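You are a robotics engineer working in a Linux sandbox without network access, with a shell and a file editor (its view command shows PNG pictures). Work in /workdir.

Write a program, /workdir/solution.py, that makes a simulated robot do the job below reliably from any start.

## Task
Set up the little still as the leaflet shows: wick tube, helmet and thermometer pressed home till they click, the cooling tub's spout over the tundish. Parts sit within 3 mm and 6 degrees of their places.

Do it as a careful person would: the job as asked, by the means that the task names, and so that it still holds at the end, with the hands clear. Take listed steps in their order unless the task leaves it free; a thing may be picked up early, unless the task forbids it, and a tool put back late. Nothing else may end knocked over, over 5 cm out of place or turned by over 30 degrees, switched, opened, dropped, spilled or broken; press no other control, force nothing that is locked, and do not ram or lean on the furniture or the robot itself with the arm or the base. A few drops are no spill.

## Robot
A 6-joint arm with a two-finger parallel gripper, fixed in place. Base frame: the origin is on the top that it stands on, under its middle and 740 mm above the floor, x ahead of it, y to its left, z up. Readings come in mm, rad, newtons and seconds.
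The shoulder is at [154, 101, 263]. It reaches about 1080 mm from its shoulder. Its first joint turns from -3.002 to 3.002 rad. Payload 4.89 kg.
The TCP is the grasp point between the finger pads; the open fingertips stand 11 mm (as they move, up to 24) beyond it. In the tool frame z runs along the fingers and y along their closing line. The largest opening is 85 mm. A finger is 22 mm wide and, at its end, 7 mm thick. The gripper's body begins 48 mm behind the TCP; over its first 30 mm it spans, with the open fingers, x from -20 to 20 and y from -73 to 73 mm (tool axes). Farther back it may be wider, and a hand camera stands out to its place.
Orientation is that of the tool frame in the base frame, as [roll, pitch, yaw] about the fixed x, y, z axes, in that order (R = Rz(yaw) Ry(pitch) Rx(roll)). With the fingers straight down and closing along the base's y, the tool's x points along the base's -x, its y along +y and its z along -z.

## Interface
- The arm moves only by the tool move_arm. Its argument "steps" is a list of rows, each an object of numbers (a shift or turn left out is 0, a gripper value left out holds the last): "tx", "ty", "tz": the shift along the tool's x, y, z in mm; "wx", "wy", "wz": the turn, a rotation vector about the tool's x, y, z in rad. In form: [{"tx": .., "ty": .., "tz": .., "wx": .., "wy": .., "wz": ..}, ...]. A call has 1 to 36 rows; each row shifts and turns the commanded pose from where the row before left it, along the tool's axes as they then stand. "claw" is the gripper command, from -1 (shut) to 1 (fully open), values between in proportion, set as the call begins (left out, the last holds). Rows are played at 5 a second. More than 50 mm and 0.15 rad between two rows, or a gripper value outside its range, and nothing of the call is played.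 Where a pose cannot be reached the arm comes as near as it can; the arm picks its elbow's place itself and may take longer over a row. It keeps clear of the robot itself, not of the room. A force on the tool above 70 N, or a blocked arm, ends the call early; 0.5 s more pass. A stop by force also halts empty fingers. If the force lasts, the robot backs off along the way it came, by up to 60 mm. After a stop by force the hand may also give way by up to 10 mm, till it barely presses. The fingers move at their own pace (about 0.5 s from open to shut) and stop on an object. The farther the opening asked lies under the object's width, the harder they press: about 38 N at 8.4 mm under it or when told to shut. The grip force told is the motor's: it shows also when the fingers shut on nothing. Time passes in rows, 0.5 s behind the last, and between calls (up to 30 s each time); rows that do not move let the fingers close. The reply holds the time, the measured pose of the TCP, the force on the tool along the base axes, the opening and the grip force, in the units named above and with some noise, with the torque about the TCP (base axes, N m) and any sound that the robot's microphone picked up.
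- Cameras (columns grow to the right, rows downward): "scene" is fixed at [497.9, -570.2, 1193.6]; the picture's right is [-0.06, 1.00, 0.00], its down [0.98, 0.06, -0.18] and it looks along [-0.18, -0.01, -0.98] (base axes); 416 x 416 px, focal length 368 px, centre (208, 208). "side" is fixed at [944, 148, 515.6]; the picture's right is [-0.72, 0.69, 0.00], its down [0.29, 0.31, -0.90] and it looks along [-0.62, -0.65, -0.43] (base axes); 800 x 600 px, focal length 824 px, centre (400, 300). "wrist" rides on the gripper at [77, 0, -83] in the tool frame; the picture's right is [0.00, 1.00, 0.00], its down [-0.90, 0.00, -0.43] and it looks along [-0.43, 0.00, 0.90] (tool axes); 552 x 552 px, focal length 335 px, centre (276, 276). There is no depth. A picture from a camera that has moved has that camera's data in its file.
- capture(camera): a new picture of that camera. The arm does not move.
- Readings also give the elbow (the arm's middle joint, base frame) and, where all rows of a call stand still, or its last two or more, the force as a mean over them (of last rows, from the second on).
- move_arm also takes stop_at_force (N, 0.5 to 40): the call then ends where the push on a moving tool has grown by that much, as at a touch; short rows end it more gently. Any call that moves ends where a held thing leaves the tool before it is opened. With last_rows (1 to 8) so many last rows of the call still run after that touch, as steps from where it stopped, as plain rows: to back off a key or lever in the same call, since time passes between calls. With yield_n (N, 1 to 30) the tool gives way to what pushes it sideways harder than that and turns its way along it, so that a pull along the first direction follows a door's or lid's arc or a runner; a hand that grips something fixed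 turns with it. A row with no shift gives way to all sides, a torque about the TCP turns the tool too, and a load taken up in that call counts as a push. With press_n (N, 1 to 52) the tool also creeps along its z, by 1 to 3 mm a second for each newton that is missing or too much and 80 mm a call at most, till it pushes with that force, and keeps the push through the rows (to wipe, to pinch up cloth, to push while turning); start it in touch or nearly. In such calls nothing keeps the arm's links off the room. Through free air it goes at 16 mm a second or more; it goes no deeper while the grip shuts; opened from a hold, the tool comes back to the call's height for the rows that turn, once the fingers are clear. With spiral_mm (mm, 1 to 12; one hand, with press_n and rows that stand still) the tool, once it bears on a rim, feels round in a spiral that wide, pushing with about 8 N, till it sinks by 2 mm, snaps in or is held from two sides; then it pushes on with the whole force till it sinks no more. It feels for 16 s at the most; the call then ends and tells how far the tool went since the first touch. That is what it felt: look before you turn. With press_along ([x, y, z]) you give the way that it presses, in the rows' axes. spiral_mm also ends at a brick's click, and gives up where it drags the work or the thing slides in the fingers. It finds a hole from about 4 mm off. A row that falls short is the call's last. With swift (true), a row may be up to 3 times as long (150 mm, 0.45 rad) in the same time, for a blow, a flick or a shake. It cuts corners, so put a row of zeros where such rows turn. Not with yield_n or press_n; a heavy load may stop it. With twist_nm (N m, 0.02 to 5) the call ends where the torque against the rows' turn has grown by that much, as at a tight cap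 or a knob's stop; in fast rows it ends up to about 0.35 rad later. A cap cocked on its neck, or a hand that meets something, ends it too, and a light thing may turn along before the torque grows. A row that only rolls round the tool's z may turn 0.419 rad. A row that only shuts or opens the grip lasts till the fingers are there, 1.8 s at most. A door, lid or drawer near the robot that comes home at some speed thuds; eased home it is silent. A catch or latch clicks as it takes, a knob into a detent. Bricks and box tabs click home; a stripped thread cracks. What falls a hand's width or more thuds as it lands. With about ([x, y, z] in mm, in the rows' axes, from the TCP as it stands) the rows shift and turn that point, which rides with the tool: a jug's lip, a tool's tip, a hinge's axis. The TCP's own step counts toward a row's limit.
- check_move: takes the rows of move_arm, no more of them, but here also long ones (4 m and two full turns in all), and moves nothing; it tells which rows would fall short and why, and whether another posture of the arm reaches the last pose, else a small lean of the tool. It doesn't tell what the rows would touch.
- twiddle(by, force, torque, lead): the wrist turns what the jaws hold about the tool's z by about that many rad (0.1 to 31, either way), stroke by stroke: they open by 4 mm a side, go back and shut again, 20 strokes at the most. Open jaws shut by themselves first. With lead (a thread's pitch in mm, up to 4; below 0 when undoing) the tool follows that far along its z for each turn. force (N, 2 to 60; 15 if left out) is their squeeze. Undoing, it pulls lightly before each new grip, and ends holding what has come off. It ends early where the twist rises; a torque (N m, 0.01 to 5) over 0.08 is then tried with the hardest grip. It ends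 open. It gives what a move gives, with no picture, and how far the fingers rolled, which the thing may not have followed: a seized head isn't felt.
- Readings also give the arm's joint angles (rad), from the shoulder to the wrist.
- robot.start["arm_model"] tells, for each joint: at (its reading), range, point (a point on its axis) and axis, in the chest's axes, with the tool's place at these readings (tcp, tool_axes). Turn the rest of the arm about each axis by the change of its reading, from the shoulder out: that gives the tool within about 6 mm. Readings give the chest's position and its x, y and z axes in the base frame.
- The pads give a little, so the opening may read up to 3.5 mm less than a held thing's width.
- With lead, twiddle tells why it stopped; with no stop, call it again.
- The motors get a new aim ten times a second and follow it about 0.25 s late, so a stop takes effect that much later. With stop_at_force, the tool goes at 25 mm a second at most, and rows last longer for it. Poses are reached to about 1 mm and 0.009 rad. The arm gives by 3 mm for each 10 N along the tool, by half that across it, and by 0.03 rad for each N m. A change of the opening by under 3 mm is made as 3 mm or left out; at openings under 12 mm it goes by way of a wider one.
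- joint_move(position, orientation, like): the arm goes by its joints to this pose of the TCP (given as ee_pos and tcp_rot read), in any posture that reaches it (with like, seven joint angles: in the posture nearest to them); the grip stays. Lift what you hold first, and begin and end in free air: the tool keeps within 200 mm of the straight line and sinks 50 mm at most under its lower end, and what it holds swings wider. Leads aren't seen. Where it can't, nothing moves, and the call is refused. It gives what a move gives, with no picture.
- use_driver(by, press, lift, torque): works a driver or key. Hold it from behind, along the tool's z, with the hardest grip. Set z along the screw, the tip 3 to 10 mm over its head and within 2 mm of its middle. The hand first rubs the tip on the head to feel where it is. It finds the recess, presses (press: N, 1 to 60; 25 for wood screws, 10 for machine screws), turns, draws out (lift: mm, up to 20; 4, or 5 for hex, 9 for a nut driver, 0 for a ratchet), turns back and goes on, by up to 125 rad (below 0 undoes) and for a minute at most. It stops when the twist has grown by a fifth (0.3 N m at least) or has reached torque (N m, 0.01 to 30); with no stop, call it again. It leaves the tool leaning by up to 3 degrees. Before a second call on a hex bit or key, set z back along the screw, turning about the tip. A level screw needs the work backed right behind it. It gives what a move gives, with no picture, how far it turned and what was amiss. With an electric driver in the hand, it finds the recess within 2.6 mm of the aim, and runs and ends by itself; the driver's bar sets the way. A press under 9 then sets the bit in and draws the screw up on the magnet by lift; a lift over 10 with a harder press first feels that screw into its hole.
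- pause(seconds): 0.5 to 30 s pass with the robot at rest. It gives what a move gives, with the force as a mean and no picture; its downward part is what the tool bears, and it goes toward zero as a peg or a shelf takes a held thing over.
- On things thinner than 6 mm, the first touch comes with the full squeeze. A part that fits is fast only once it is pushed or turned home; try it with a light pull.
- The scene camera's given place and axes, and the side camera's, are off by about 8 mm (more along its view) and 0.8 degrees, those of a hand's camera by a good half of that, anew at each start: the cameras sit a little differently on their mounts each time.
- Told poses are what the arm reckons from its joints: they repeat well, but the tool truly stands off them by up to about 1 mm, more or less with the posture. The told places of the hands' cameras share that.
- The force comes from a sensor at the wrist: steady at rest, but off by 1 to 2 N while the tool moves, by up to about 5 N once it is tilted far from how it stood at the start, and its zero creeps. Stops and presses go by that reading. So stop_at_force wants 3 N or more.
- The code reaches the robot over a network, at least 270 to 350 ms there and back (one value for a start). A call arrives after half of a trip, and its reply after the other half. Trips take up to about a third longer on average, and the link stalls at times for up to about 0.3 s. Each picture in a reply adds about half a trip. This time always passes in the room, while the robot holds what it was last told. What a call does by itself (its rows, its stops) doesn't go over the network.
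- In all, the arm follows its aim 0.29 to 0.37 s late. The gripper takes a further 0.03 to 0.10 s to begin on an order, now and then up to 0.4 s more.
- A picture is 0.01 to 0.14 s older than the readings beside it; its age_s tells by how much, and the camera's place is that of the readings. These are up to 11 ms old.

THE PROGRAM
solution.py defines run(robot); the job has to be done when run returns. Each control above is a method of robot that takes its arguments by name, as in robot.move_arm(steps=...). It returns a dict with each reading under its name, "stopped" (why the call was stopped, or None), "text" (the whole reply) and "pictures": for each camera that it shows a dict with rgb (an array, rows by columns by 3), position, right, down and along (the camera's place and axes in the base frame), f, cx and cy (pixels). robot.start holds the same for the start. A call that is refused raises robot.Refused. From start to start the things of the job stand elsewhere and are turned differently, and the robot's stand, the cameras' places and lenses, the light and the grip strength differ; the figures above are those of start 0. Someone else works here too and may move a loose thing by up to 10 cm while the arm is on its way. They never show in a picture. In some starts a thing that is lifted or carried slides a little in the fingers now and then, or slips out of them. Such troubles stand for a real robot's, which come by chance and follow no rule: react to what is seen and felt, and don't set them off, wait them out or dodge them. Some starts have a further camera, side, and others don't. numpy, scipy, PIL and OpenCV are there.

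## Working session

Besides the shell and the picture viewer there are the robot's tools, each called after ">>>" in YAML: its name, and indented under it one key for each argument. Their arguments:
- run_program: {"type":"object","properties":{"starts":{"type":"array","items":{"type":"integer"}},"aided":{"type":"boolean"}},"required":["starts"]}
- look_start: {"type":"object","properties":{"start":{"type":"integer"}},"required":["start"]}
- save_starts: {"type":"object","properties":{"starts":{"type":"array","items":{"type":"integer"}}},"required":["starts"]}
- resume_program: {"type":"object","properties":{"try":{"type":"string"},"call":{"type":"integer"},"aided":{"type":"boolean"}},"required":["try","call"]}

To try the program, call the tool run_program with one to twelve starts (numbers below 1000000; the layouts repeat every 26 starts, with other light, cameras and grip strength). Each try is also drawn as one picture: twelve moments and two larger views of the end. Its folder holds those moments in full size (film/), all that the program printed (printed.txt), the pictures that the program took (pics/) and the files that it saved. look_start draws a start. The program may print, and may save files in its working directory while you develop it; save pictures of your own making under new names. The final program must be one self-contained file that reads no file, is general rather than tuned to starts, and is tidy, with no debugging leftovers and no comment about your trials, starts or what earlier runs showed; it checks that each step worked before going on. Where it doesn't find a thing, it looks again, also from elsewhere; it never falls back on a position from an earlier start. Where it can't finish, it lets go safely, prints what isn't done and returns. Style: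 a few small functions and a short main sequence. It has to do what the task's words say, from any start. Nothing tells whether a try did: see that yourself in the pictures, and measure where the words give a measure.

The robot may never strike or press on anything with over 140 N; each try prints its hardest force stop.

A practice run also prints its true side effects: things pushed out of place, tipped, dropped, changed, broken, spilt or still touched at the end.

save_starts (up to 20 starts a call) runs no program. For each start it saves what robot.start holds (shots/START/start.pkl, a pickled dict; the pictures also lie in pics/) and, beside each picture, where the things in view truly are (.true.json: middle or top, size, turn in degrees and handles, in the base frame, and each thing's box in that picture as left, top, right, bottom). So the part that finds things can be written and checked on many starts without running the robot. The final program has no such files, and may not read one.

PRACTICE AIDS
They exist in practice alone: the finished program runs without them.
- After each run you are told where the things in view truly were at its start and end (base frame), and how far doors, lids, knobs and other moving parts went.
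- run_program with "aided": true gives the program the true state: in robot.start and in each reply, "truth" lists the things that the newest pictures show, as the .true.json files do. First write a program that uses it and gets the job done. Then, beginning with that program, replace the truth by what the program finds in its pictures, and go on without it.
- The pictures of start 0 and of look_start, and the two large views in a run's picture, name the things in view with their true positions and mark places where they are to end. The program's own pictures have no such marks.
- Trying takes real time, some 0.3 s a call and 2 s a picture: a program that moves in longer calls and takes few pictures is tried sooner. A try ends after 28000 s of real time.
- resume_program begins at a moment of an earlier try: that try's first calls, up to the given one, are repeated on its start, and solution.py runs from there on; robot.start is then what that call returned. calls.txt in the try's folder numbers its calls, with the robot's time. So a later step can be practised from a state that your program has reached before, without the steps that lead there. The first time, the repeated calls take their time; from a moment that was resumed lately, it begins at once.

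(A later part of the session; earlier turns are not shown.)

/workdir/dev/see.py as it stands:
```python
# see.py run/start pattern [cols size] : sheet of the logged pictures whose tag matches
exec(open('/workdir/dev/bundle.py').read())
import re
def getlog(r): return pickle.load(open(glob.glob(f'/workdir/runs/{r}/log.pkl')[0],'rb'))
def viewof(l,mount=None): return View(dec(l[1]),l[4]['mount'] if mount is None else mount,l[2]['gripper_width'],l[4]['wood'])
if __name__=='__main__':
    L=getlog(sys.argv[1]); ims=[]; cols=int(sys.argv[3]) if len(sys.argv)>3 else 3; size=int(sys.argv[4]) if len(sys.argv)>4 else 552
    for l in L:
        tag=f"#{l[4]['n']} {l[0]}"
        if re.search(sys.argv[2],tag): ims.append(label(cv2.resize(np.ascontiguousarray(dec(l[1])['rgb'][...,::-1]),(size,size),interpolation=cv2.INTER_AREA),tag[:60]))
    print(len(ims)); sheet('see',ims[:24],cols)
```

```bash
cd /workdir && cat src/h_move* src/i_look*
```

```text
# ---------------------------------------------------------------- moving

ROWS = 36       # in one call


class Arm:
    """The robot, what it holds, and the things that it knows of."""

    def __init__(self, robot, things):
        self.robot, self.reply, self.things = robot, robot.start, things
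        self.opening = WIDE
        self.load = self.in_hand = self.plan = None
        self.mount, self.wood = np.eye(4), None
        self.floor = -np.inf        # the tool stays above this while things are unaccounted for
        self.shunned = []           # tool poses that did not work out
        self.heard = ""

    @property
    def tool(self):
        return frame(self.reply["ee_pos"], Rotation.from_euler("xyz", self.reply["tcp_rot"]).as_rotvec())

    @property
    def force(self):
        return np.array(self.reply["wrist_force"])

    @property
    def clicked(self):
        """Whether something has snapped home and not popped out again."""
        return max(self.heard.rfind("snap"), self.heard.rfind("click")) > self.heard.rfind("pop")

    @property
    def missing(self):
        return [thing for thing in self.things if thing.base and thing.pose is None]

    @property
    def loose(self):
        return [thing for thing in self.others() if thing.base and not thing.seated]

    def others(self, *left_out):
        return [thing for thing in self.things if thing.pose is not None and thing not in left_out]

    def room(self, tool):
        """The least gap round the arm and its load at a tool pose."""
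        things = self.others(self.load)
        gap = min(body_gaps(tool, self.opening, things).min(), tool[2, 3] - self.floor + MARGIN)
        if self.load and gap > 0:
            gap = min(gap, gaps(load_balls(self.load.shape, tool @ self.in_hand), things).min())
        return gap

    def awkwardness(self, tool):
        cost = posture_cost(tool, np.delete(self.reply["joint angles"], 2))
        if cost < np.inf:
            cost += sum(5 * np.exp(-np.dot(apart(tool, failed), (1 / 60, 2))) for failed in self.shunned)
        return cost

    def play(self, poses, **options):
        """Plays the steps between the poses; tells why they stopped early, if they did."""
        steps = [(*(inverse(a) @ b)[:3, 3], *turn_between(a, b)) for a, b in zip(poses, poses[1:])]
        rows = [dict(zip(("tx", "ty", "tz", "wx", "wy", "wz"), map(float, step))) for step in steps]
        for first in range(0, len(rows), ROWS):
            try:
                self.reply = self.robot.move_arm(steps=rows[first:first + ROWS], **options)
            except self.robot.Refused as refusal:
                raise Trouble(f"a move was refused: {refusal}") from refusal
            self.heard += str(self.reply.get("heard", ""))
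            if self.load:
                self.load.pose = self.tool @ self.in_hand
                if self.reply["gripper_width"] < self.opening - 5:
                    self.load.lose()
                    self.load = None
                    raise Trouble("it slipped out of the fingers")
            if self.reply["stopped"]:
                break
        return self.reply["stopped"]

    def follow(self, way):
        """Runs along a way, easing in and out."""
        count = int(1.6 * strides(way, 30 if self.load else 44)) + 1
        poses = [way(s) for s in (1 - np.cos(np.linspace(0, np.pi, count + 1))) / 2]
        for leg in (poses[first:first + ROWS + 1] for first in range(0, count, ROWS)):
            if stopped := self.play(leg):
                raise Trouble(f"the arm was stopped: {stopped}")
            if differ(self.tool, leg[-1], 15, 0.1):
                raise Trouble("the arm has fallen short")

    def shift(self, offset):
        self.follow(straight(self.tool, frame(offset) @ self.tool))

    def settle(self, goal, within=0.3):
        """Takes out what is left between the tool and its goal."""
        for _ in range(4):
            distance, angle = apart(self.tool, goal)
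            if distance < within and angle < within / 100:
                return
            if distance > 40:
                break
            self.follow(straight(self.tool, goal))
        if apart(self.tool, goal)[0] > within + 1.5:
            raise Trouble("the arm does not get there")

    def travel(self, goal, within=3.0):
        route = find_route(self.tool, goal, self.room)
        if route is None:
            raise Trouble("there is no free way")
        for way in route:
            if strides(way, 1) > 1:
                self.follow(way)
        self.settle(goal, within)

    def rise_to(self, height):
        with suppress(Trouble):
            if self.tool[2, 3] < height:
                self.travel(raised(self.tool, height - self.tool[2, 3]))

    def feel(self, goal, force, step=3.0):
        """Goes straight to the goal, stopping at a touch; tells whether there was one."""
        way = straight(self.tool, goal)
        return self.play([way(s) for s in np.linspace(0, 1, strides(way, step) + 1)], stop_at_force=force)

    def jaws(self, opening):
        self.opening = min(opening, WIDE)
        self.play([np.eye(4)] * 4, claw=2 * self.opening / WIDE - 1)

    def approach(self, tool, opening):
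        """Goes to where the hand faces a pose with the jaws this far open; they are no wider on the way."""
        self.jaws(min(self.opening, opening))
        self.travel(backed(tool, HOVER), 1)
        self.jaws(opening)

    def grip(self, part, width):
        """Shuts the jaws on a part that stands between them."""
        self.jaws(0)
        self.opening = self.reply["gripper_width"]
        if abs(self.opening - width) > 4.5:
            raise Trouble("the jaws did not take it")
        self.load, self.in_hand = part, inverse(self.tool) @ part.pose

    def release(self):
        """Opens the jaws a little, if they are shut on something, and draws them back."""
        self.load = None
        if self.reply["grip_force"] > 5:
            self.jaws(self.opening + PLAY)
        if self.room(backed(self.tool, HOVER)) > min(self.room(self.tool), 2):
            self.follow(straight(self.tool, backed(self.tool, HOVER)))

    def look(self):
        picture = self.robot.capture(camera="wrist")["pictures"]["wrist"]
        return View(picture, self.mount, self.reply["gripper_width"], self.wood)

    def look_at(self, point, distance, earlier=(), slope=1.13, side=None, subject=None):
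        """A view of a point from a free spot, away from the earlier ones, and not past other things."""
        options, costs, others = [], [], self.others(subject)
        sights = [unit(point - view.pose[:3, 3]) for view in earlier]
        for turn, rise, farther in itertools.product(all_round(20), (1.5, 1.3, 1.13, 0.95, 0.8), (0, 35, 90)):
            camera = backed(frame(point) @ spin(turn) @ pitch(-rise - np.pi / 2) @ spin(-np.pi / 2), distance + farther)
            alike = sum(np.exp(-np.linalg.norm(camera[:3, 2] - sight) / 0.3) for sight in sights)
            aside = 0 if side is None else 3 * abs(wrap(turn - side))
            options.append(camera @ inverse(LENS))
            costs.append(self.awkwardness(options[-1]) + 8 * abs(rise - slope) + 12 * alike + aside + farther / 12)

        def drawback(tool, _):
            if self.room(tool) < MARGIN + 4 or body_gaps(tool, 20, self.others()).min() < MARGIN:
                return np.inf
            return 10 * hidden(point + grid(8, 8, 8).reshape(-1, 3), (tool @ LENS)[:3, 3], others).mean()

        tool, _ = cheapest(options, costs, drawback, np.inf)
        if tool is None:
            raise Trouble("there is no spot to look from")
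        self.travel(tool, 10)
        return self.look()

    def look_round(self, point, distance, count, subject=None, views=()):
        """Views of a point from several sides, added to those that there are."""
        views = list(views)
        while len(views) < count:
            views.append(self.look_at(point, distance, views, subject=subject))
        return views


# ---------------------------------------------------------------- looking round

OVER_LEAFLET, OVER_PARTS = 305.0, 120.0     # heights at which the tool clears these
TABLE = (540, 285)                          # half the length and width that parts lie in, round the board
SURVEYS = ((330, (-90, 70)), (330, (200, 330)), (280, (-130, 20)))      # from how far, and along which rows


def board_in(view, shape, spot):
    """(agreement, pose) of the base board in a view whose camera may sit higher or lower than told."""
    found = sightings(shape, Clues([view], frame(spot), (330, 330), 5, []), [], rests(shape)[:1], 3)
    poses = [fit(shape, pose, [view], TWISTS[[0, 1, 2, 5]], spans=(8, 6, 4, 3, 2, 1, 1)) for _, pose in found[:4]]
    return max(((agreement(shape, pose, [view], [])[0], raised(pose, -pose[2, 3])) for pose in poses),
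               key=lambda sighting: sighting[0], default=(0, None))


def find_board(arm, board, scene):
    """Finds the base board from high over the spot that the scene camera watches, or from round it."""
    eye, along = scene.pose[:3, 3], scene.pose[:3, 2]
    for offset in sorted(grid(150, 150, 150).reshape(-1, 3), key=np.linalg.norm):
        spot = eye - along * eye[2] / along[2] + offset
        with suppress(Trouble):
            view = arm.look_at(spot, 500, slope=1.5)
            score, pose = board_in(view, board.shape, spot)
            if score > 0.38:
                board.pose, arm.wood = pose, view.wood
                return view
    raise Trouble("the base board is not in sight")


def find_leaflet(arm, leaflet, board, views):
    """Finds the leaflet, which stands behind the board and faces it."""
    behind, front = board.pose @ frame((0, 270, 0)), heading(-board.pose[:3, 1])
    for x in (0, -200, 200):
        with suppress(Trouble):
            views.append(arm.look_at(apply(board.pose, (x, 200, 100)), 540, slope=0.95, side=front))
        score, pose = combed(leaflet.shape, views, behind, (420, 60), np.radians(np.arange(-15, 16, 3)))
        if score > 0.25:
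            break
    leaflet.pose = pose


def calibrate_on(arm, board, views, offsets):
    """Finds how the camera sits on the hand, and just where the board lies; the fit starts from each of the offsets."""
    spans = (12, 8, 6, 4, 3, 2, 1.5, 1) * 2
    fits = [calibrate(board.shape, board.pose, arm.mount @ frame(offset), views, spans) for offset in offsets]
    score, board.pose, arm.mount = max(fits, key=lambda result: result[0])
    if score < 0.35:
        raise Trouble("the base board does not show as it should")
    for view in views:
        view.mount = arm.mount


def circle_board(arm, board):
    """Views of the board's ends from four sides."""
    views, ahead = [], heading(board.pose[:3, 0])
    for quarter, x in enumerate((70, -70, -70, 70)):
        side = ahead + (quarter + 0.5) * np.pi / 2
        views.append(arm.look_at(apply(board.pose, (x, 0, 30)), 260, views, slope=(1.13, 1.3)[quarter % 2], side=side))
    return views


def survey(arm, board, distance, rows):
    """Views that cover the table in rows along the board."""
    views = []
    for row, y in enumerate(rows):
        side = heading(y * board.pose[:3, 1])
        for x in np.arange(-400, 401, 200) * (-1) ** row:
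            with suppress(Trouble):
                views.append(arm.look_at(apply(board.pose, (x, y, 0)), distance, slope=1.5, side=side))
    return views


def find_rack(arm, rack, pipe, board, views):
    """Finds the rack by the swan neck that stands in it."""
    known, standing = arm.others(), raised(rests(pipe.shape)[0], rack.top)
    found = sightings(pipe.shape, Clues(views, board.pose, TABLE, 3, known), known, [standing], 3)
    if found and found[0][0] > 0.35:
        pipe.pose = found[0][1]
        pipe.pose = fit(pipe.shape, pipe.pose, best_views(views, pipe.middle), ON_TABLE, known, count=500)
        rack.pose = raised(pipe.pose, -pipe.pose[2, 3])


def in_dispute(arm, views):
    """The loose parts in whose places a missing one shows well, too."""
    def has_rival(part):
        near, others = best_views(views, part.middle), arm.others(part)
        rivals = near and all_sightings(arm.missing, Clues(near, frame(part.foot), (30, 30), 3, others), others, 1)
        return rivals and any(found and found[0][0] > 0.42 for found in rivals.values())

    return [part for part in arm.loose if arm.missing and has_rival(part)]


def look_closer(arm, spot):
    """Finds whichever missing parts lie at a spot, from close by."""
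    reach = max(part.shape.reach for part in arm.missing)
    arm.floor = min(OVER_PARTS, 40 + 2 * reach)
    with suppress(Trouble):
        near = arm.look_round(spot, min(145 + 2 * reach, 300), 3)
        identify(arm.missing, near, frame(spot * (1, 1, 0)), (20 + reach, 20 + reach), arm.others(), 0.28, 2)


def find_parts(arm, views, patch, half_sizes):
    """Finds missing parts in the views, with closer looks wherever one may be or may have been taken for another."""
    identify(arm.missing, views, patch, half_sizes, arm.others(), 0.5, 4)
    identify(arm.missing, views, patch, half_sizes, arm.others(), 0.45, 10)
    for part in in_dispute(arm, views):
        part.lose()
        look_closer(arm, part.lost_at)
    visited, visits = [], 4 + len(arm.missing)
    for hunch in identify(arm.missing, views, patch, half_sizes, arm.others(), 0.45, 10):
        if arm.missing and len(visited) < visits and all(np.linalg.norm(hunch - place) > 35 for place in visited):
            visited.append(hunch)
            look_closer(arm, hunch)


def find_everything(arm, board, rack, leaflet, wall, parts):
    """Maps the table and calibrates the camera."""
    scene = View(arm.robot.start["pictures"]["scene"])
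    arm.floor = OVER_LEAFLET
    high = find_board(arm, board, scene)
    wall.pose = board.pose @ frame((0, 460, 0))
    find_leaflet(arm, leaflet, board, [scene, high])
    arm.floor = OVER_PARTS
    views = [high, *circle_board(arm, board)]
    calibrate_on(arm, board, views, itertools.product((-9, 0, 9), repeat=3))
    for distance, rows in SURVEYS:
        if rack.pose is None:
            views += survey(arm, board, distance, rows)
            calibrate_on(arm, board, views, [(0, 0, 0)])
            find_rack(arm, rack, next(part for part in parts if part.bridges_to), board, views)
    leaflet.pose = fit(leaflet.shape, leaflet.pose, views, ON_TABLE, spans=(6, 4, 2, 1))
    find_parts(arm, views, board.pose, TABLE)
    arm.floor = -np.inf
    for part in parts:
        search(arm, part, board)


def matched(part, views, others, gripped=False):
    """The pose that suits the views best, near the one that the part was thought to have."""
    shifts = (grid(2, 2, 0.5) if gripped else grid(6, 6, 1)).reshape(-1, 3)
    scores = agreement(part.shape, part.pose, views, others, shifts) - 0.015 * np.linalg.norm(shifts, axis=1)
    pose = frame(shifts[scores.argmax()]) @ part.pose
    if not gripped:
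        pose = upended(part.shape, turned(part.shape, pose, views, others), views, others)
    elif part.fold == 1:
        pose = turned(part.shape, pose, views, others, 0.14)
    return refined(part.shape, pose, views, others)


def should_show(part, views, others):
    """Whether enough of a part's place is open to one of the views to judge by."""
    return any(len(view.outline(part.shape, part.pose, others, 120)[0]) > 25 for view in views)


def locate(part, views, others, gripped=False):
    """Fits a part to some views, or fails if the last one should show it about where it was and doesn't."""
    if should_show(part, views[-1:], others):
        pose = matched(part, views, others, gripped)
        if agreement(part.shape, pose, views[-1:], others)[0] < (0.2 if gripped else 0.15):
            raise Trouble("it is not where it was")
        part.pose = pose


def lose_moved(arm, views, spot):
    """Forgets the places of the loose parts near a spot that plainly aren't there any more; tells if there are any."""
    def is_gone(part, others):
        shifts = grid(4, 4, 2).reshape(-1, 3)
        return should_show(part, views, others) and agreement(part.shape, part.pose, views, others, shifts).max() < 0.06

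    gone = [part for part in arm.loose if level_distance(part.middle, spot) < 200 and is_gone(part, arm.others(part))]
    for part in gone:
        part.lose()
    return bool(gone)


def find_in_seat(arm, part):
    """Finds a part that has fallen into its seat, or nearly."""
    views, others = arm.look_round(part.home_middle, 170 + part.shape.reach, 3), arm.others()
    pose = jogged(part.shape, part.home, views, others, 3)
    if agreement(part.shape, pose, views, others)[0] > 0.35:
        part.pose = pose


def find_nearby(arm, part):
    """Looks round the place where a part was last, for it and for any other that has been moved."""
    spot = (part.lost_at if part.pose is None else part.middle) * (1, 1, 0)
    views = arm.look_round(spot, 300, 3)
    lose_moved(arm, views, spot)
    find_parts(arm, views, frame(spot), (200, 200))


def find_anywhere(arm, board, distance, rows):
    find_parts(arm, survey(arm, board, distance, rows), board.pose @ frame((0, np.mean(rows), 0)), TABLE)


def from_above(arm, way, *details):
    """Tries a way of finding parts, with the tool kept clear of them wherever they may be."""
    arm.rise_to(OVER_PARTS)
    arm.floor = OVER_PARTS
    with suppress(Trouble):
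        way(arm, *details)
    arm.floor = -np.inf


def search(arm, part, board):
    """Finds a part if it is missing: in its seat if it fell near there, round where it was last, or anywhere."""
    ways = [(find_anywhere, board, distance, rows) for distance, rows in SURVEYS]
    if part.lost_at is not None:
        over_seat = part.due and level_distance(part.lost_at, part.home_middle) < 50 + part.shape.reach
        ways = [(find_in_seat, part)] * int(over_seat) + [(find_nearby, part)] + ways
    for way in ways:
        if part.pose is None:
            from_above(arm, *way)


def study(arm, part, board):
    """Finds just how a part lies, by close views from three sides."""
    search(arm, part, board)
    if part.pose is None:
        raise Trouble(f"the {part.name} is nowhere in sight")
    with suppress(Trouble):
        views, others = arm.look_round(part.middle, 150 + part.shape.reach, 3, part), arm.others(part)
        part.pose = jogged(part.shape, matched(part, views, others), views, others)
        if agreement(part.shape, part.pose, views, others)[0] < 0.27:
            part.lose()
```

```bash
cd /workdir && cat src/j_job*
```

```text
# ---------------------------------------------------------------- putting the still together

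FIRM, HARD = 9.0, 52.0      # pushes, in newtons, that bed a part down and that make any catch take


def take(arm, plan):
    """Goes to a part, making sure up to the last that it is there, grips it and lifts it."""
    arm.plan, part = plan, plan.part
    planned, grasp, views = part.pose, inverse(part.pose) @ plan.pick, []
    arm.approach(plan.pick, plan.width + PLAY)
    for distance in (HOVER, 0):
        views.append(arm.look())
        if lose_moved(arm, views[-1:], part.middle):
            raise Trouble("something has been moved")
        locate(part, views, arm.others(part))
        pick = part.nearest(part.pose, planned) @ grasp
        if differ(pick, plan.pick, 6, 0.2):
            raise Trouble("it has moved")
        arm.settle(backed(pick, distance))
        if distance and arm.feel(pick, 6, 5):
            raise Trouble("something is in the fingers' way")
    arm.grip(part, plan.width)
    with suppress(Trouble):
        locate(part, [arm.look()], arm.others(part), gripped=True)
    arm.in_hand = inverse(arm.tool) @ part.pose
    arm.shift(UP * plan.lift)


def check_hold(arm, view):
    """Measures how the load has slid or swung between the pads, if it shows well enough."""
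    part, tool = arm.load, arm.tool
    across, closing, along = tool[:3, :3].T
    down, pads = unit(closing * closing[2] - UP), apply(tool, (0, 0, fingertip(arm.opening) - 8))
    turns = [0.03 * np.r_[np.cross(axis, part.middle - pads), axis] for axis in (closing, across, along)]
    freedoms = np.array([np.r_[way, 0, 0, 0] for way in (down, np.cross(down, closing), closing)] + turns)

    def merit(pose):
        distance, angle = apart(pose, part.pose)
        return agreement(part.shape, pose, [view], [])[0] * (1 - min(0.035 * distance, 0.2) - min(2.5 * angle, 0.2))

    best = fit(part.shape, part.pose, [view], freedoms[:3], count=500, hold=(30, 30, 200))
    for widest in (15, 90):
        guesses = [nudged(part.pose, np.r_[slide * down, swing * closing], pads)
                   for slide in range(0, 19, 2) for swing in np.radians(np.arange(-widest, widest + 1, 5))]
        fits = [fit(part.shape, pose, [view], freedoms, count=500, hold=(10, 400, 200, 30, 100, 100))
                for pose in [part.pose, *sorted(guesses, key=merit)[-4:]]]
        best = max(best, *fits, key=merit)
        if merit(best) > 0.2:
            rolled = turned(part.shape, best, [view], [], 0.14) if part.fold == 1 else best
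            part.pose = rolled if apart(rolled, best)[1] > 0.045 else best
            arm.in_hand = inverse(tool) @ part.pose
            return


def arm_error(arm, view, board):
    """The shift by which the board shows off its place: the arm's own error in this posture."""
    seen = fit(board.shape, board.pose, [view], ON_TABLE[:2], arm.others(board), count=900, hold=10)
    return seen @ inverse(board.pose)


def sighted(arm, thing, mouth, radius, views, error=np.eye(4)):
    """A copy of a thing, shifted so that the portion round its mouth suits the views."""
    portion = thing.shape.portion(lambda points: np.linalg.norm(points - mouth, axis=1) < radius)
    seen = fit(portion, error @ thing.pose, views, ON_TABLE[:2], arm.others(thing), count=400, hold=20)
    return replace(thing, pose=seen)


def aim(arm, part, board):
    """From over the seat, finds the tool's pose that puts the load into it."""
    view = arm.look()
    check_hold(arm, view)
    mouth = part.seat + UP * part.entry
    base = sighted(arm, part.base, mouth, 22 + part.shape.half[1], [view], arm_error(arm, view, board))
    return part.nearest(replace(part, base=base).home, part.pose) @ inverse(arm.in_hand)


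def lower(arm, part, drop):
    """Feels the load down into its seat, down a chamfer or round a spiral if need be; tells whether it is in."""
    arm.settle(raised(drop, part.entry + 4), 0.2)
    if not arm.feel(raised(drop, -15), 7, 2):
        raise Trouble("there is nothing where its seat should be")
    for feeling in ({}, {"spiral_mm": 4}):
        if arm.tool[2, 3] - drop[2, 3] > part.slack:
            arm.play([np.eye(4)] * 9, press_n=12, press_along=[float(-z) for z in arm.tool[2, :3]], **feeling)
    return arm.tool[2, 3] - drop[2, 3] <= part.slack


def press(arm, unloaded, force):
    """Pushes straight down, harder and harder, up to a force or a click."""
    for _ in range(14):
        push = arm.force - unloaded
        if arm.clicked or push[2] > force:
            break
        arm.shift((*0.08 * push[:2], -2.2))


def ease(arm, unloaded):
    """Gives way till the hand hardly presses any more."""
    for _ in range(5):
        push = arm.force - unloaded
        if push[2] < 6 and np.linalg.norm(push[:2]) < 2.5:
            break
        arm.shift((*0.1 * push[:2], 0.15 * max(push[2] - 2, 0)))


def seat(arm, part, drop):
    """Lowers the load and presses it home; tells whether it is in."""
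    unloaded = arm.force
    entered = lower(arm, part, drop)
    if entered:
        press(arm, unloaded, HARD if part.clicks else FIRM)
        ease(arm, unloaded)
        drift = (arm.tool - drop)[:3, 3] * (1, 1, 0)
        if 0.4 < np.linalg.norm(drift) < 2:
            arm.shift(-drift)
    ease(arm, unloaded)
    return arm.clicked or (entered and (not part.clicks or arm.tool[2, 3] - drop[2, 3] < part.slack / 2))


def put(arm, part, drop, board):
    """Carries the load to its seat and leaves it there, pressed home if it is to click."""
    height = part.entry + ABOVE
    for _ in range(4):
        arm.travel(raised(drop, height), 1)
        planned, drop = drop, aim(arm, part, board)
        if differ(drop, planned, 12, 0.15):
            tools = part.likenesses(part.home) @ inverse(arm.in_hand)
            drop, _ = best_tool(tools, arm.opening, arm.others(part), height, arm.awkwardness, WORST)
            if drop is None:
                raise Trouble("it has swung too far in the fingers")
        elif seat(arm, part, drop):
            arm.release()
            return
        else:
            arm.shift(UP * (drop[2, 3] + height - arm.tool[2, 3]))
    raise Trouble("it does not go into its seat")


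def push_home(arm, part):
    """Presses on a part's top with the shut fingertips."""
    top = apply(part.pose, part.crown)
    tools = [frame(top) @ spin(turn) @ pitch(np.pi) @ frame((0, 0, -fingertip(0))) for turn in all_round(15)]
    tool, _ = best_tool(np.array(tools), 0, arm.others(part), 25, arm.awkwardness, WORST)
    if tool is None:
        raise Trouble("there is no way to press on it")
    arm.jaws(0)
    arm.travel(raised(tool, 25), 0.3)
    unloaded = arm.force
    if arm.feel(raised(tool, -5), 7, 2):
        press(arm, unloaded, HARD)
        ease(arm, unloaded)
    arm.shift(UP * HOVER)
    arm.jaws(WIDE)


def misfit(arm, part, board, views=()):
    """Looks at a part in its seat from two sides; tells how far off it is, in shares of what is allowed."""
    others, home = arm.others(part), part.nearest(part.home, part.pose)
    with suppress(Trouble):
        views = arm.look_round(part.home_middle, 140 + part.shape.reach, 2, part, views)
    for view in views:
        view.told = inverse(arm_error(arm, view, board)) @ view.told
    upright = turned(part.shape, home, views, others)
    leaning = [upright @ spin(turn) @ pitch(0.07) @ spin(-turn) for turn in all_round(60)]
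    spans, hold = (4, 3, 3, 2, 2, 1.5, 1.5, 1, 1, 1), (3, 3, 3, 0.3, 0.3, 3)
    fits = [fit(part.shape, pose, views, TWISTS, others, spans, 500, hold) for pose in [upright, part.pose, *leaning]]
    scores = [agreement(part.shape, pose, views, others)[0] - 0.04 * (pose is not fits[0]) for pose in fits]
    if max(scores) < 0.2:
        return np.inf, views
    part.pose = fits[np.argmax(scores)]
    home = part.nearest(part.home, part.pose)
    x, y, z = apply(part.pose - home, [part.shape.middle, part.crown]).T
    return max(*np.hypot(x, y) / 3, z[0] / 3, apart(part.pose, home)[1] / 0.07), views


def note_seated(arm, part, views):
    """Notes a seated part as upright and at its seat's height, with its mouth where the views show it."""
    x, y, _ = apply(part.pose, part.crown)
    part.pose = frame((x, y, part.home[2, 3])) @ spin(heading(part.pose[:3, 0]))
    part.pose = sighted(arm, part, part.crown, 12 + 1.2 * part.shape.half[1], views).pose
    part.seated = True


def recheck(arm, parts, board):
    """Looks again at the seated parts that are on top, and notes any that has been knocked out of place."""
    for number, part in reversed(list(enumerate(parts))):
        if part.seated and not part.clicks and not any(
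                other.seated and (other.bridges_to is part or np.linalg.norm((other.pose - part.pose)[:2, 3]) < 10)
                for other in parts[number + 1:]):
            noted = part.pose
            off, views = misfit(arm, part, board)
            if views and off > (1.4 if part.shape.reach > 35 else 3):
                print(f"{part.name}: it has been knocked out of place")
                part.seated = False
            else:
                part.pose = noted


def is_near_home(part):
    return not part.clicks and np.linalg.norm(part.middle - part.home_middle) < 12


def leans(part):
    """Whether a part stands in its seat, but aslant."""
    x, y, z = (part.pose - part.home)[:3, 3]
    return part.wobbly and np.hypot(x, y) < 6 and z < 3 and tilt_of(part.pose) > 0.02


def straighten(arm, part, board):
    """Shuts the jaws on a leaning part just where it belongs, which sets it straight in its play."""
    lean, upright = unit(part.pose[:3, 2] * (1, 1, 0)), replace(part, pose=part.nearest(part.home, part.pose))

    def awkwardness(tool):
        return arm.awkwardness(tool) + 12 * (part.fold == ROUND) * (1 - abs(tool[:3, 1] @ lean))

    plan = planner(upright, arm.others(part), awkwardness)(part.likenesses(upright.pose), 0)
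    if plan:
        arm.approach(plan.pick, plan.width + 2 * PLAY)
        if not arm.feel(arm_error(arm, arm.look(), board) @ plan.pick, 6, 5):
            arm.jaws(0)
            arm.jaws(plan.width + PLAY)
        arm.release()


def sits_right(arm, part, board, views=()):
    """Notes a part as seated if it has clicked, or if it shows in its place, set straight first if need be."""
    off, views = misfit(arm, part, board, views)
    for allowed in (0.75, 0.9, 1, 1):
        if off > allowed and leans(part):
            straighten(arm, part, board)
            off, views = misfit(arm, part, board)
    part.seated = False
    if arm.clicked if part.clicks else off < 1 + 0.05 * part.tries:
        note_seated(arm, part, views)
    return part.seated


def set_down(arm, drop):
    """Puts the load down gently, the tool at about this pose, and lets go of it."""
    arm.travel(raised(drop, next((height for height in (10, 20, 35) if arm.room(raised(drop, height)) > 3), 60)))
    arm.feel(raised(drop, -15), 6, 2)
    arm.release()


def push_free(arm, part):
    """Pushes a part that can't be taken where it lies to where there is more room."""
    first, last = plan_push(part, arm.others(part), arm.awkwardness)
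    arm.shunned.append(first)
    arm.approach(first, 0)
    if not arm.feel(first, 6, 5):
        arm.feel(last, 6)
        part.lose()
    arm.shift(UP * HOVER)


def rearrange(arm, part, board, spots):
    """Makes a part easier to take: lays it elsewhere, moves a neighbour aside, or pushes it free."""
    things, neighbours = arm.others(part), [other for other in arm.loose if other is not part and not arm.missing]
    plan = (plan_regrip(part, spots, things, arm.awkwardness)
            or plan_clearing(part, neighbours, spots, things, arm.awkwardness))
    if plan is None:
        push_free(arm, part)
    else:
        take(arm, plan)
        set_down(arm, plan.drop)
        if plan.part is not part:
            study(arm, plan.part, board)


def move_home(arm, plan, board):
    """Takes a part to its seat and makes sure that it sits right."""
    take(arm, plan)
    put(arm, plan.part, plan.drop, board)
    if plan.part.clicks and not arm.clicked:
        push_home(arm, plan.part)
    if not sits_right(arm, plan.part, board, [arm.look()]):
        raise Trouble("it does not sit right")


def let_go(arm):
    """Frees the hand after a mishap; a loose load goes back to where it was taken from."""
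    with suppress(Trouble):
        if arm.load and not arm.clicked:
            set_down(arm, arm.plan.pick)
            return
    with suppress(Trouble):
        if arm.load:
            arm.feel(raised(arm.tool, -arm.tool[2, 3]), 6)
        arm.release()


def install(arm, part, board, spots):
    """One try at putting a part in its place, or at making that possible; tells whether it went well."""
    arm.plan, arm.heard = None, ""
    try:
        if is_near_home(part) and sits_right(arm, part, board):
            return True
        if plan := plan_move(part, arm.others(part), arm.awkwardness):
            move_home(arm, plan, board)
        else:
            rearrange(arm, part, board, spots)
        return True
    except Trouble as trouble:
        print(f"{part.name}: {trouble}")
        arm.shunned += [arm.plan.pick, arm.plan.drop] if arm.plan else []
        let_go(arm)
        if part.clicks and arm.clicked and part.pose is not None:
            note_seated(arm, part, [])
        return part.seated


def take_stock(arm, part, parts, board):
    """Finds out how things lie after a mishap with a part."""
    if part.pose is not None:
        from_above(arm, find_nearby, part)
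    for other in parts:
        search(arm, other, board)
    recheck(arm, parts, board)


def assemble(arm, parts, board):
    """Puts the parts in their places in turn, trying again after a mishap."""
    places = [part.foot for part in parts if part.pose is not None] + [board.pose[:3, 3]]
    spots = np.array([a + share * (b - a) for a, b in itertools.permutations(places, 2) for share in (0, 0.25, 0.5)])
    while part := next((part for part in parts if not part.seated), None):
        if part.tries == 12:
            raise Trouble(f"the {part.name} could not be put in place")
        if part.tries or part.pose is None or tilt_of(part.pose) > 0.1:
            study(arm, part, board)
        if part.pose is None or not install(arm, part, board, spots):
            take_stock(arm, part, parts, board)
        elif part.seated:
            print(f"{part.name}: in place")
        part.tries += 1
        if all(part.seated for part in parts):
            recheck(arm, parts, board)


def run(robot):
    board = Thing("base board", board_shape(), top=16, seated=True)
    rack = Thing("rack", rack_shape(), top=8, holder=True)
    leaflet = Thing("leaflet", leaflet_shape(), printed=True)
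    wall, stand = Thing("wall", wall_shape()), Thing("stand", stand_shape(), pose=np.eye(4))
    parts = still_parts(board)
    arm = Arm(robot, [*parts, board, rack, leaflet, wall, stand])
    try:
        find_everything(arm, board, rack, leaflet, wall, parts)
        assemble(arm, parts, board)
        if not sits_right(arm, next(part for part in parts if part.bridges_to), board):
            raise Trouble("the swan neck does not stay straight")
    except Trouble as trouble:
        print(f"Stopped, as {trouble}. Not done: {', '.join(part.name for part in parts if not part.seated)}.")
    arm.rise_to(OVER_ALL)
```

```bash
cd /workdir && ls runs/ && cat dev/spy.py && cat dev/world.py && cat dev/ev.sh dev/tr.sh && df -h . | tail -1
```

```text
003_start27
004_start27
005_start27
006_start12
007_start12
008_start12
009_start56
009_start60
020_start101
020_start81
020_start82
020_start84
020_start86
020_start88
020_start92
020_start93
020_start97
021_start84
021_start88
022_start100
022_start101
022_start81
022_start82
022_start86
022_start90
022_start92
022_start93
022_start97
023_start101
024_start97
025_start101
026_start101
026_start97
027_start108
027_start109
027_start111
027_start112
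027_start113
027_start114
027_start121
027_start124
027_start128
028_start108
028_start109
028_start113
028_start124
029_start130
029_start131
029_start132
029_start133
029_start136
029_start139
029_start141
029_start142
029_start143
031_start143
031_start144
031_start146
031_start148
031_start149
031_start151
031_start152
031_start153
031_start155
032_start153
033_start153
034_start159
034_start160
034_start163
034_start164
034_start166
034_start170
034_start178
034_start179
034_start180


import pickle,time,sys,traceback
np.set_printoptions(precision=1,suppress=True,linewidth=200,legacy='1.25')
LOG=[]; TXT=open('trace.txt','w'); S=None; STOP=None
def say(*a): print(f'#{S.n}',*a,file=TXT,flush=True)
def stack():
    f=sys._getframe(2); out=[]; part=''
    while f:
        n=f.f_code.co_name
        if n in ('install','study','search','misfit','take_stock','sits_right') and not part: part=f.f_locals['part'].name
        if n not in ('look','wrapped','run','<module>','play','<genexpr>','assemble','go') and f.f_globals is globals(): out.append(n)
        f=f.f_back
    return part+':'+'<'.join(o for o in out if o!='install')
class Spy:
    def __init__(s,r): s.r=r; s.start=r.start; s.Refused=r.Refused; s.truth={t['name'].split()[-1]:t for t in r.start.get('truth',[])}; s.last=r.start; s.n=0; s.arm=None
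    def move_arm(s,**k):
        s.n+=1; s.last=r=s.r.move_arm(**k)
        if (r['stopped'] and 'as was asked' not in r['stopped']) or 'press_n' in k or 'heard' in r['text']: say('   MOVE',stack(),[a for a in k if a not in('steps','press_along')],' | '.join(l.split(';')[0] for l in r['text'].split('\n') if not l.startswith(('chest','joint','elbow','tcp_rot','time','ee_pos','torque','grip_f','mean'))))
        return r
    def capture(s,**k):
        s.n+=1; c=s.r.capture(**k)
        for t in c.get('truth',[]):
            n=t['name'].split()[-1]; o=s.truth.get(n); s.truth[n]=t
            if o and np.linalg.norm(np.subtract(o['centre'],t['centre']))>3 and not (s.cur and tn(s.cur)==n and not stack().count('take')): say('   TRUTH MOVED',n,o['centre'],t['centre'],t['tilt'])
        for p in c['pictures'].values():
            p=dict(p); p['rgb']=cv2.imencode('.jpg',p['rgb'],[1,93,cv2.IMWRITE_JPEG_SAMPLING_FACTOR,cv2.IMWRITE_JPEG_SAMPLING_FACTOR_444])[1]
            a=s.arm; LOG.append((stack(),p,{k:v for k,v in s.last.items() if k!='pictures'},c.get('truth'),dict(n=s.n,mount=a.mount,wood=a.wood,load=a.load and a.load.name,seated=[t.name for t in a.things if t.seated],poses={t.name:t.pose for t in a.things})))
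        return c
    cur=None
def tn(p): return {'wick tube':'tube','swan neck':'pipe','base board':'board'}.get(p.name,p.name)
def terr(p):
    t=S.truth.get(tn(p))
    if t is None or p.pose is None: return 'none' if p.pose is None else f'{p.middle} tilt {np.degrees(tilt_of(p.pose)):.0f}'
    h=apply(p.pose,p.shape.hull); c=p.middle if p.name not in('worm',) else p.middle
    y=''
    if p.fold!=ROUND and t['tilt']<10: y=f" yaw {np.degrees(wrap(heading(p.pose[:3,0])-np.radians(t['yaw']-90*(p.name=='tub')),2*np.pi/p.fold)):.1f}"
    return f"err {c-t['centre']} tilt {np.degrees(tilt_of(p.pose)):.1f}/{t['tilt']}{y}"
def hook(name,after,before=None):
    f=globals()[name]
    def wrapped(*a,**k):
        b=before(*a) if before else None; t0=time.process_time()
        try: r=f(*a,**k)
        except Trouble as e: say(' ',name,'TROUBLE',e); raise
        try: m=after(r,b,*a) if not (name=='plan_move' and sys._getframe(1).f_code.co_name=='plan_regrip') else None
        except Exception as e: m=f'HOOK {e!r}'
        if m is not None: say(' ',name,m,*([f'{time.process_time()-t0:.0f}s'] if time.process_time()-t0>8 else []))
        return r
    globals()[name]=wrapped
class Quit(BaseException): pass
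def _inst(arm,part,*a):
    S.cur=part; say('==',part.name,S.last['time'],'try',part.tries,terr(part))
    if STOP==part.name: raise Quit
def _fe(r,b,arm,board,rack,leaf,wall,parts):
    for p in parts: say('    ',p.name,terr(p))
    t=S.truth.get('leaflet'); return f"mount {arm.mount[:3,3]} board {board.pose[:2,3]} leaflet {leaf.pose[:2,3]} {t and t['centre']} rack {rack.pose is not None and (inverse(board.pose)@rack.pose)[:3,3]}"
_init=Arm.__init__
def _i(s,*a): _init(s,*a); S.arm=s
Arm.__init__=_i
hook('install',lambda *a:None,_inst); hook('find_everything',_fe)
hook('find_board',lambda v,b,arm,board,sc:f"{agreement(board.shape,board.pose,[v],[])[0]:.2f} {board.pose[:2,3]}")
hook('combed',lambda r,b,*a:f"{r[0]:.2f}")
hook('calibrate_on',lambda r,b,arm,board,V,o:f"{agreement(board.shape,board.pose,V,[])[0]:.2f} {arm.mount[:3,3]} {np.degrees(turn_between(np.eye(4),arm.mount))}")
hook('survey',lambda V,b,*a:len(V))
hook('identify',lambda r,b,parts,views,*a:None if not b else f"found {[(p.name,round(agreement(p.shape,p.pose,best_views(views,p.middle),S.arm.others(p))[0],2)) for p in b if p.pose is not None]} missing {[p.name for p in parts if p.pose is None]}",lambda parts,*a:[p for p in parts if p.pose is None])
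hook('locate',lambda r,b,p,v,o,*a:f"{agreement(p.shape,p.pose,v[-1:],o)[0]:.2f} moved {p.pose[:3,3]-b[:3,3]} {terr(p)}",lambda p,*a:p.pose)
hook('plan_move',lambda r,b,p,*a:'None' if r is None else f"cost {r.cost:.1f} w {r.width} lift {r.lift} lean {np.degrees(np.pi-tilt_of(r.pick)):.0f}/{np.degrees(np.pi-tilt_of(r.drop)):.0f} at {r.pick[:3,3]}")
hook('plan_regrip',lambda r,b,p,*a:'None' if r is None else f"cost {r.cost:.1f} lean {np.degrees(np.pi-tilt_of(r.pick)):.0f}/{np.degrees(np.pi-tilt_of(r.drop)):.0f} to {r.drop[:3,3]} tilt {np.degrees(tilt_of(r.drop@inverse(r.pick)@p.pose)):.0f}")
hook('plan_clearing',lambda r,b,*a:r and f'{r.part.name} cost {r.cost:.1f} to {r.drop[:3,3]}')
hook('take',lambda r,b,arm,*a:f"width {arm.opening} F {arm.force}")
hook('check_hold',lambda r,b,arm,v:f"{agreement(arm.load.shape,arm.load.pose,[v],[])[0]:.2f} d {(arm.in_hand-b)[:3,3]} {np.degrees(b[:3,:3]@turn_between(b,arm.in_hand))} {terr(arm.load)}",lambda arm,v:arm.in_hand.copy())
hook('sighted',lambda r,b,arm,t,m,rad,v,e=np.eye(4):f"{t.name} {e[:2,3]} + {(r.pose-t.pose-e)[:2,3]}")
hook('lower',lambda r,b,arm,p,drop:f"{r} {(arm.tool-drop)[:3,3]} F {arm.force-b}",lambda arm,*a:arm.force)
hook('press',lambda r,b,arm,u,f:f"clicked {arm.clicked} sank {(arm.tool-b[0])[:3,3]} calls {S.n-b[1]} F {arm.force-u}",lambda arm,u,f:(arm.tool,S.n))
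hook('in_dispute',lambda r,b,*a:[p.name for p in r] or None)
hook('misfit',lambda r,b,arm,p,*a:f"{p.name} {r[0]:.2f} score {agreement(p.shape,p.pose,r[1],arm.others(p))[0]:.2f} crown {apply(p.pose-p.nearest(p.home,p.pose),p.crown)} {terr(p)}")
for _n in ('push_home','set_down','let_go','recheck','straighten','push_free'): hook(_n,lambda *a:'')
hook('put',lambda *a:None)
for _n in ('study','find_in_seat','find_nearby'): hook(_n,lambda r,b,arm,p,*a:f"{p.name} {terr(p)}")
hook('search',lambda r,b,arm,p,*a:f"{p.name} {terr(p)}" if b else None,lambda arm,p,*a:p.pose is None)
hook('find_anywhere',lambda *a:'')
hook('lose_moved',lambda r,b,arm,*a:f"LOST {[p.name for p in arm.missing]}" if r else None)
hook('seat',lambda r,b,arm,p,drop:f"{r} {(arm.tool-drop)[:3,3]} F {arm.force-b}",lambda arm,*a:arm.force)
hook('jogged',lambda r,b,sh,po,v,o,*a:f"{agreement(sh,po,v,o)[0]:.2f} -> {agreement(sh,r,v,o)[0]:.2f} tilt {np.degrees(tilt_of(po)):.0f} -> {np.degrees(tilt_of(r)):.0f} at {apply(r,sh.middle)}")
_run=run; _print=print
def print(*a,**k):
    if 'file' in k: return _print(*a,**k)
    say('PRINT',*a)
    if 'in place' not in str(a[0]) or 'Stopped' in str(a[0]): _print(*a)
def run(robot):
    global S
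    S=Spy(robot)
    try: _run(S)
    except Quit: pass
    except Exception as e: say(traceback.format_exc()); _print('CRASH',repr(e))
    finally: pickle.dump(LOG,open('log.pkl','wb')); pickle.dump({t.name:t.pose for t in S.arm.things},open('poses.pkl','wb')); say('END',S.last['time'],time.process_time())
exec(open('/workdir/dev/see.py').read().split("if __name__")[0])
np.set_printoptions(precision=1,suppress=True,linewidth=200,legacy='1.25')
board, rack = Thing("base board", board_shape(), top=16, seated=True), Thing("rack", rack_shape(), top=8, holder=True)
leaflet, wall = Thing("leaflet", leaflet_shape(), printed=True), Thing("wall", wall_shape())
parts=still_parts(board); stand=Thing("stand", stand_shape(), pose=np.eye(4))
T=[*parts,board,rack,leaflet,wall,stand]; P={t.name:t for t in T}
def at(L,n):
    l=next(l for l in L if l[4]['n']==n)
    for t in T: t.pose=l[4]['poses'][t.name]
    return l
def armat(l):
    class R: start=l[2]
    a=Arm(R,T); a.mount,a.wood=l[4]['mount'],l[4]['wood']; return a
def tru(l,p): return next((t for t in l[3] or [] if t['name'].split()[-1]=={'wick tube':'tube','swan neck':'pipe','base board':'board'}.get(p.name,p.name)),None)
#!/bin/bash
for d in /workdir/runs/$1*; do echo "--${d##*/} $(tail -1 $d/trace.txt)"; grep -E "PRINT|TRUTH MOVED|push_home $|plan_regrip|find_in_seat|stopped|Traceback" $d/trace.txt | grep -v "in place$" | cut -c1-${2:-190}; done
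#!/bin/bash
# tr.sh run part-regex : trace lines of those parts
awk -v pat="$2" '/ == /{on=($0~pat)} on' /workdir/runs/$1/trace.txt | cut -c1-${3:-170}
/dev/vda        252G  5.8G   76G   8% /
```

```bash
cd /workdir && sed -n '120,175p' runs/034_start178/trace.txt | cut -c1-220; grep -n "" runs/034_start178/calls.txt | sed -n '125,145p' | cut -c1-220
```

```text
#285   locate 0.50 moved [-0.3  0.5  0. ] err [-1.2  0.7  0.5] tilt 68.4/69
#291   locate 0.43 moved [-0.3 -0.3  0. ] err [-1.4  0.6  0.3] tilt 68.7/69
#297    TRUTH MOVED trivet [249.0, -907.0, 36.0] [247.0, -905.0, 39.0] 69
#297   locate 0.28 moved [-0.7  1.2  0. ] err [-0.1  0.1 -2.7] tilt 68.7/69
#298   take width 12.5 F [ 0.2 -1.3 -0.2]
#300    MOVE trivet:follow<travel<put<move_home [] wrist_force: [-0.3, -1.1, 1.2] | gripper_width: 0.0 | stops so far: 1, the hardest at 76 N | stopped in row 20: the held thing left the tool
#300   put TROUBLE it slipped out of the fingers
#300 PRINT trivet: it slipped out of the fingers
#301    MOVE trivet:jaws<release<let_go ['claw'] wrist_force: [-0.2, -1.3, 1.1] | gripper_width: 25.9 | heard: thud, thud | stops so far: 1, the hardest at 76 N
#301   let_go 
#308   lose_moved LOST ['trivet', 'helmet']
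#308   jogged 0.28 -> 0.28 tilt 105 -> 105 at [ 232.  -711.7   26.3]
#308   identify found [] missing ['trivet', 'helmet'] 9s
#308   jogged 0.28 -> 0.28 tilt 105 -> 105 at [ 232.  -711.7   26.3]
#308   identify found [] missing ['trivet', 'helmet'] 12s
#308   jogged 0.28 -> 0.28 tilt 105 -> 105 at [ 232.  -711.7   26.3]
#308   identify found [] missing ['trivet', 'helmet'] 10s
#315   jogged 0.65 -> 0.65 tilt 180 -> 180 at [ 359.1 -837.2   35.2]
#315   identify found [('trivet', 0.65)] missing ['helmet'] 9s
#321   identify found [] missing ['helmet']
#328   jogged 0.25 -> 0.25 tilt 71 -> 71 at [ 246.1 -707.9   33.1]
#328   identify found [] missing ['helmet']
#335   jogged 0.28 -> 0.42 tilt 180 -> 174 at [ 243.4 -716.1   35.4]
#335   identify found [] missing ['helmet']
#341   identify found [] missing ['helmet']
#349   jogged 0.35 -> 0.53 tilt 180 -> 168 at [ 233.8 -718.3   39.8]
#349   identify found [] missing ['helmet']
#349   find_nearby trivet err [112.1  67.8  -3.8] tilt 179.7/69 71s
#349   search trivet err [112.1  67.8  -3.8] tilt 179.7/69 71s
#355   identify found [] missing ['helmet']
#355   jogged 0.28 -> 0.28 tilt 71 -> 71 at [ 259.2 -715.5   33.2]
#355   identify found [] missing ['helmet']
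#355   jogged 0.28 -> 0.28 tilt 71 -> 71 at [ 259.2 -715.5   33.2]
#355   identify found [] missing ['helmet']
#362   jogged 0.30 -> 0.30 tilt 104 -> 104 at [ 231.  -713.7   26.3]
#362   identify found [] missing ['helmet']
#368   identify found [] missing ['helmet']
#374   jogged 0.24 -> 0.24 tilt 104 -> 104 at [ 259.2 -709.2   26.3]
#374   identify found [] missing ['helmet']
#380   jogged 0.14 -> 0.27 tilt 84 -> 81 at [ 259.8 -687.6   32.2]
#380   identify found [] missing ['helmet']
#386   identify found [] missing ['helmet']
#386   find_nearby helmet none 36s
#407   survey 10
#407   identify found [] missing ['helmet']
#407   identify found [] missing ['helmet']
#407   identify found [] missing ['helmet']
#413   identify found [] missing ['helmet']
#419   jogged 0.29 -> 0.29 tilt 105 -> 105 at [  25.3 -990.6   26.3]
#419   identify found [] missing ['helmet']
#426   jogged 0.27 -> 0.27 tilt 105 -> 105 at [ 231.5 -713.1   26.3]
#426   identify found [] missing ['helmet']
#432   jogged 0.31 -> 0.31 tilt 71 -> 71 at [ 255.3 -694.1   33.1]
#432   identify found [] missing ['helmet']
#441   identify found [] missing ['helmet']
#441   find_anywhere  48s
125:125 309.4 s move_arm
126:126 310.7 s move_arm
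127:127 312.4 s move_arm
128:128 314.2 s move_arm
129:129 314.6 s capture
130:130 316.3 s move_arm
131:131 318.2 s move_arm
132:132 323.8 s move_arm
133:133 326.1 s move_arm
134:134 327.5 s move_arm
135:135 328.9 s move_arm
136:136 330.2 s move_arm
137:137 331.5 s move_arm
138:138 333.7 s move_arm
139:139 339.6 s move_arm
140:140 341.6 s move_arm
141:141 343.1 s move_arm
142:142 345.3 s move_arm
143:143 347.1 s move_arm
144:144 350.2 s move_arm
145:145 350.5 s capture
```

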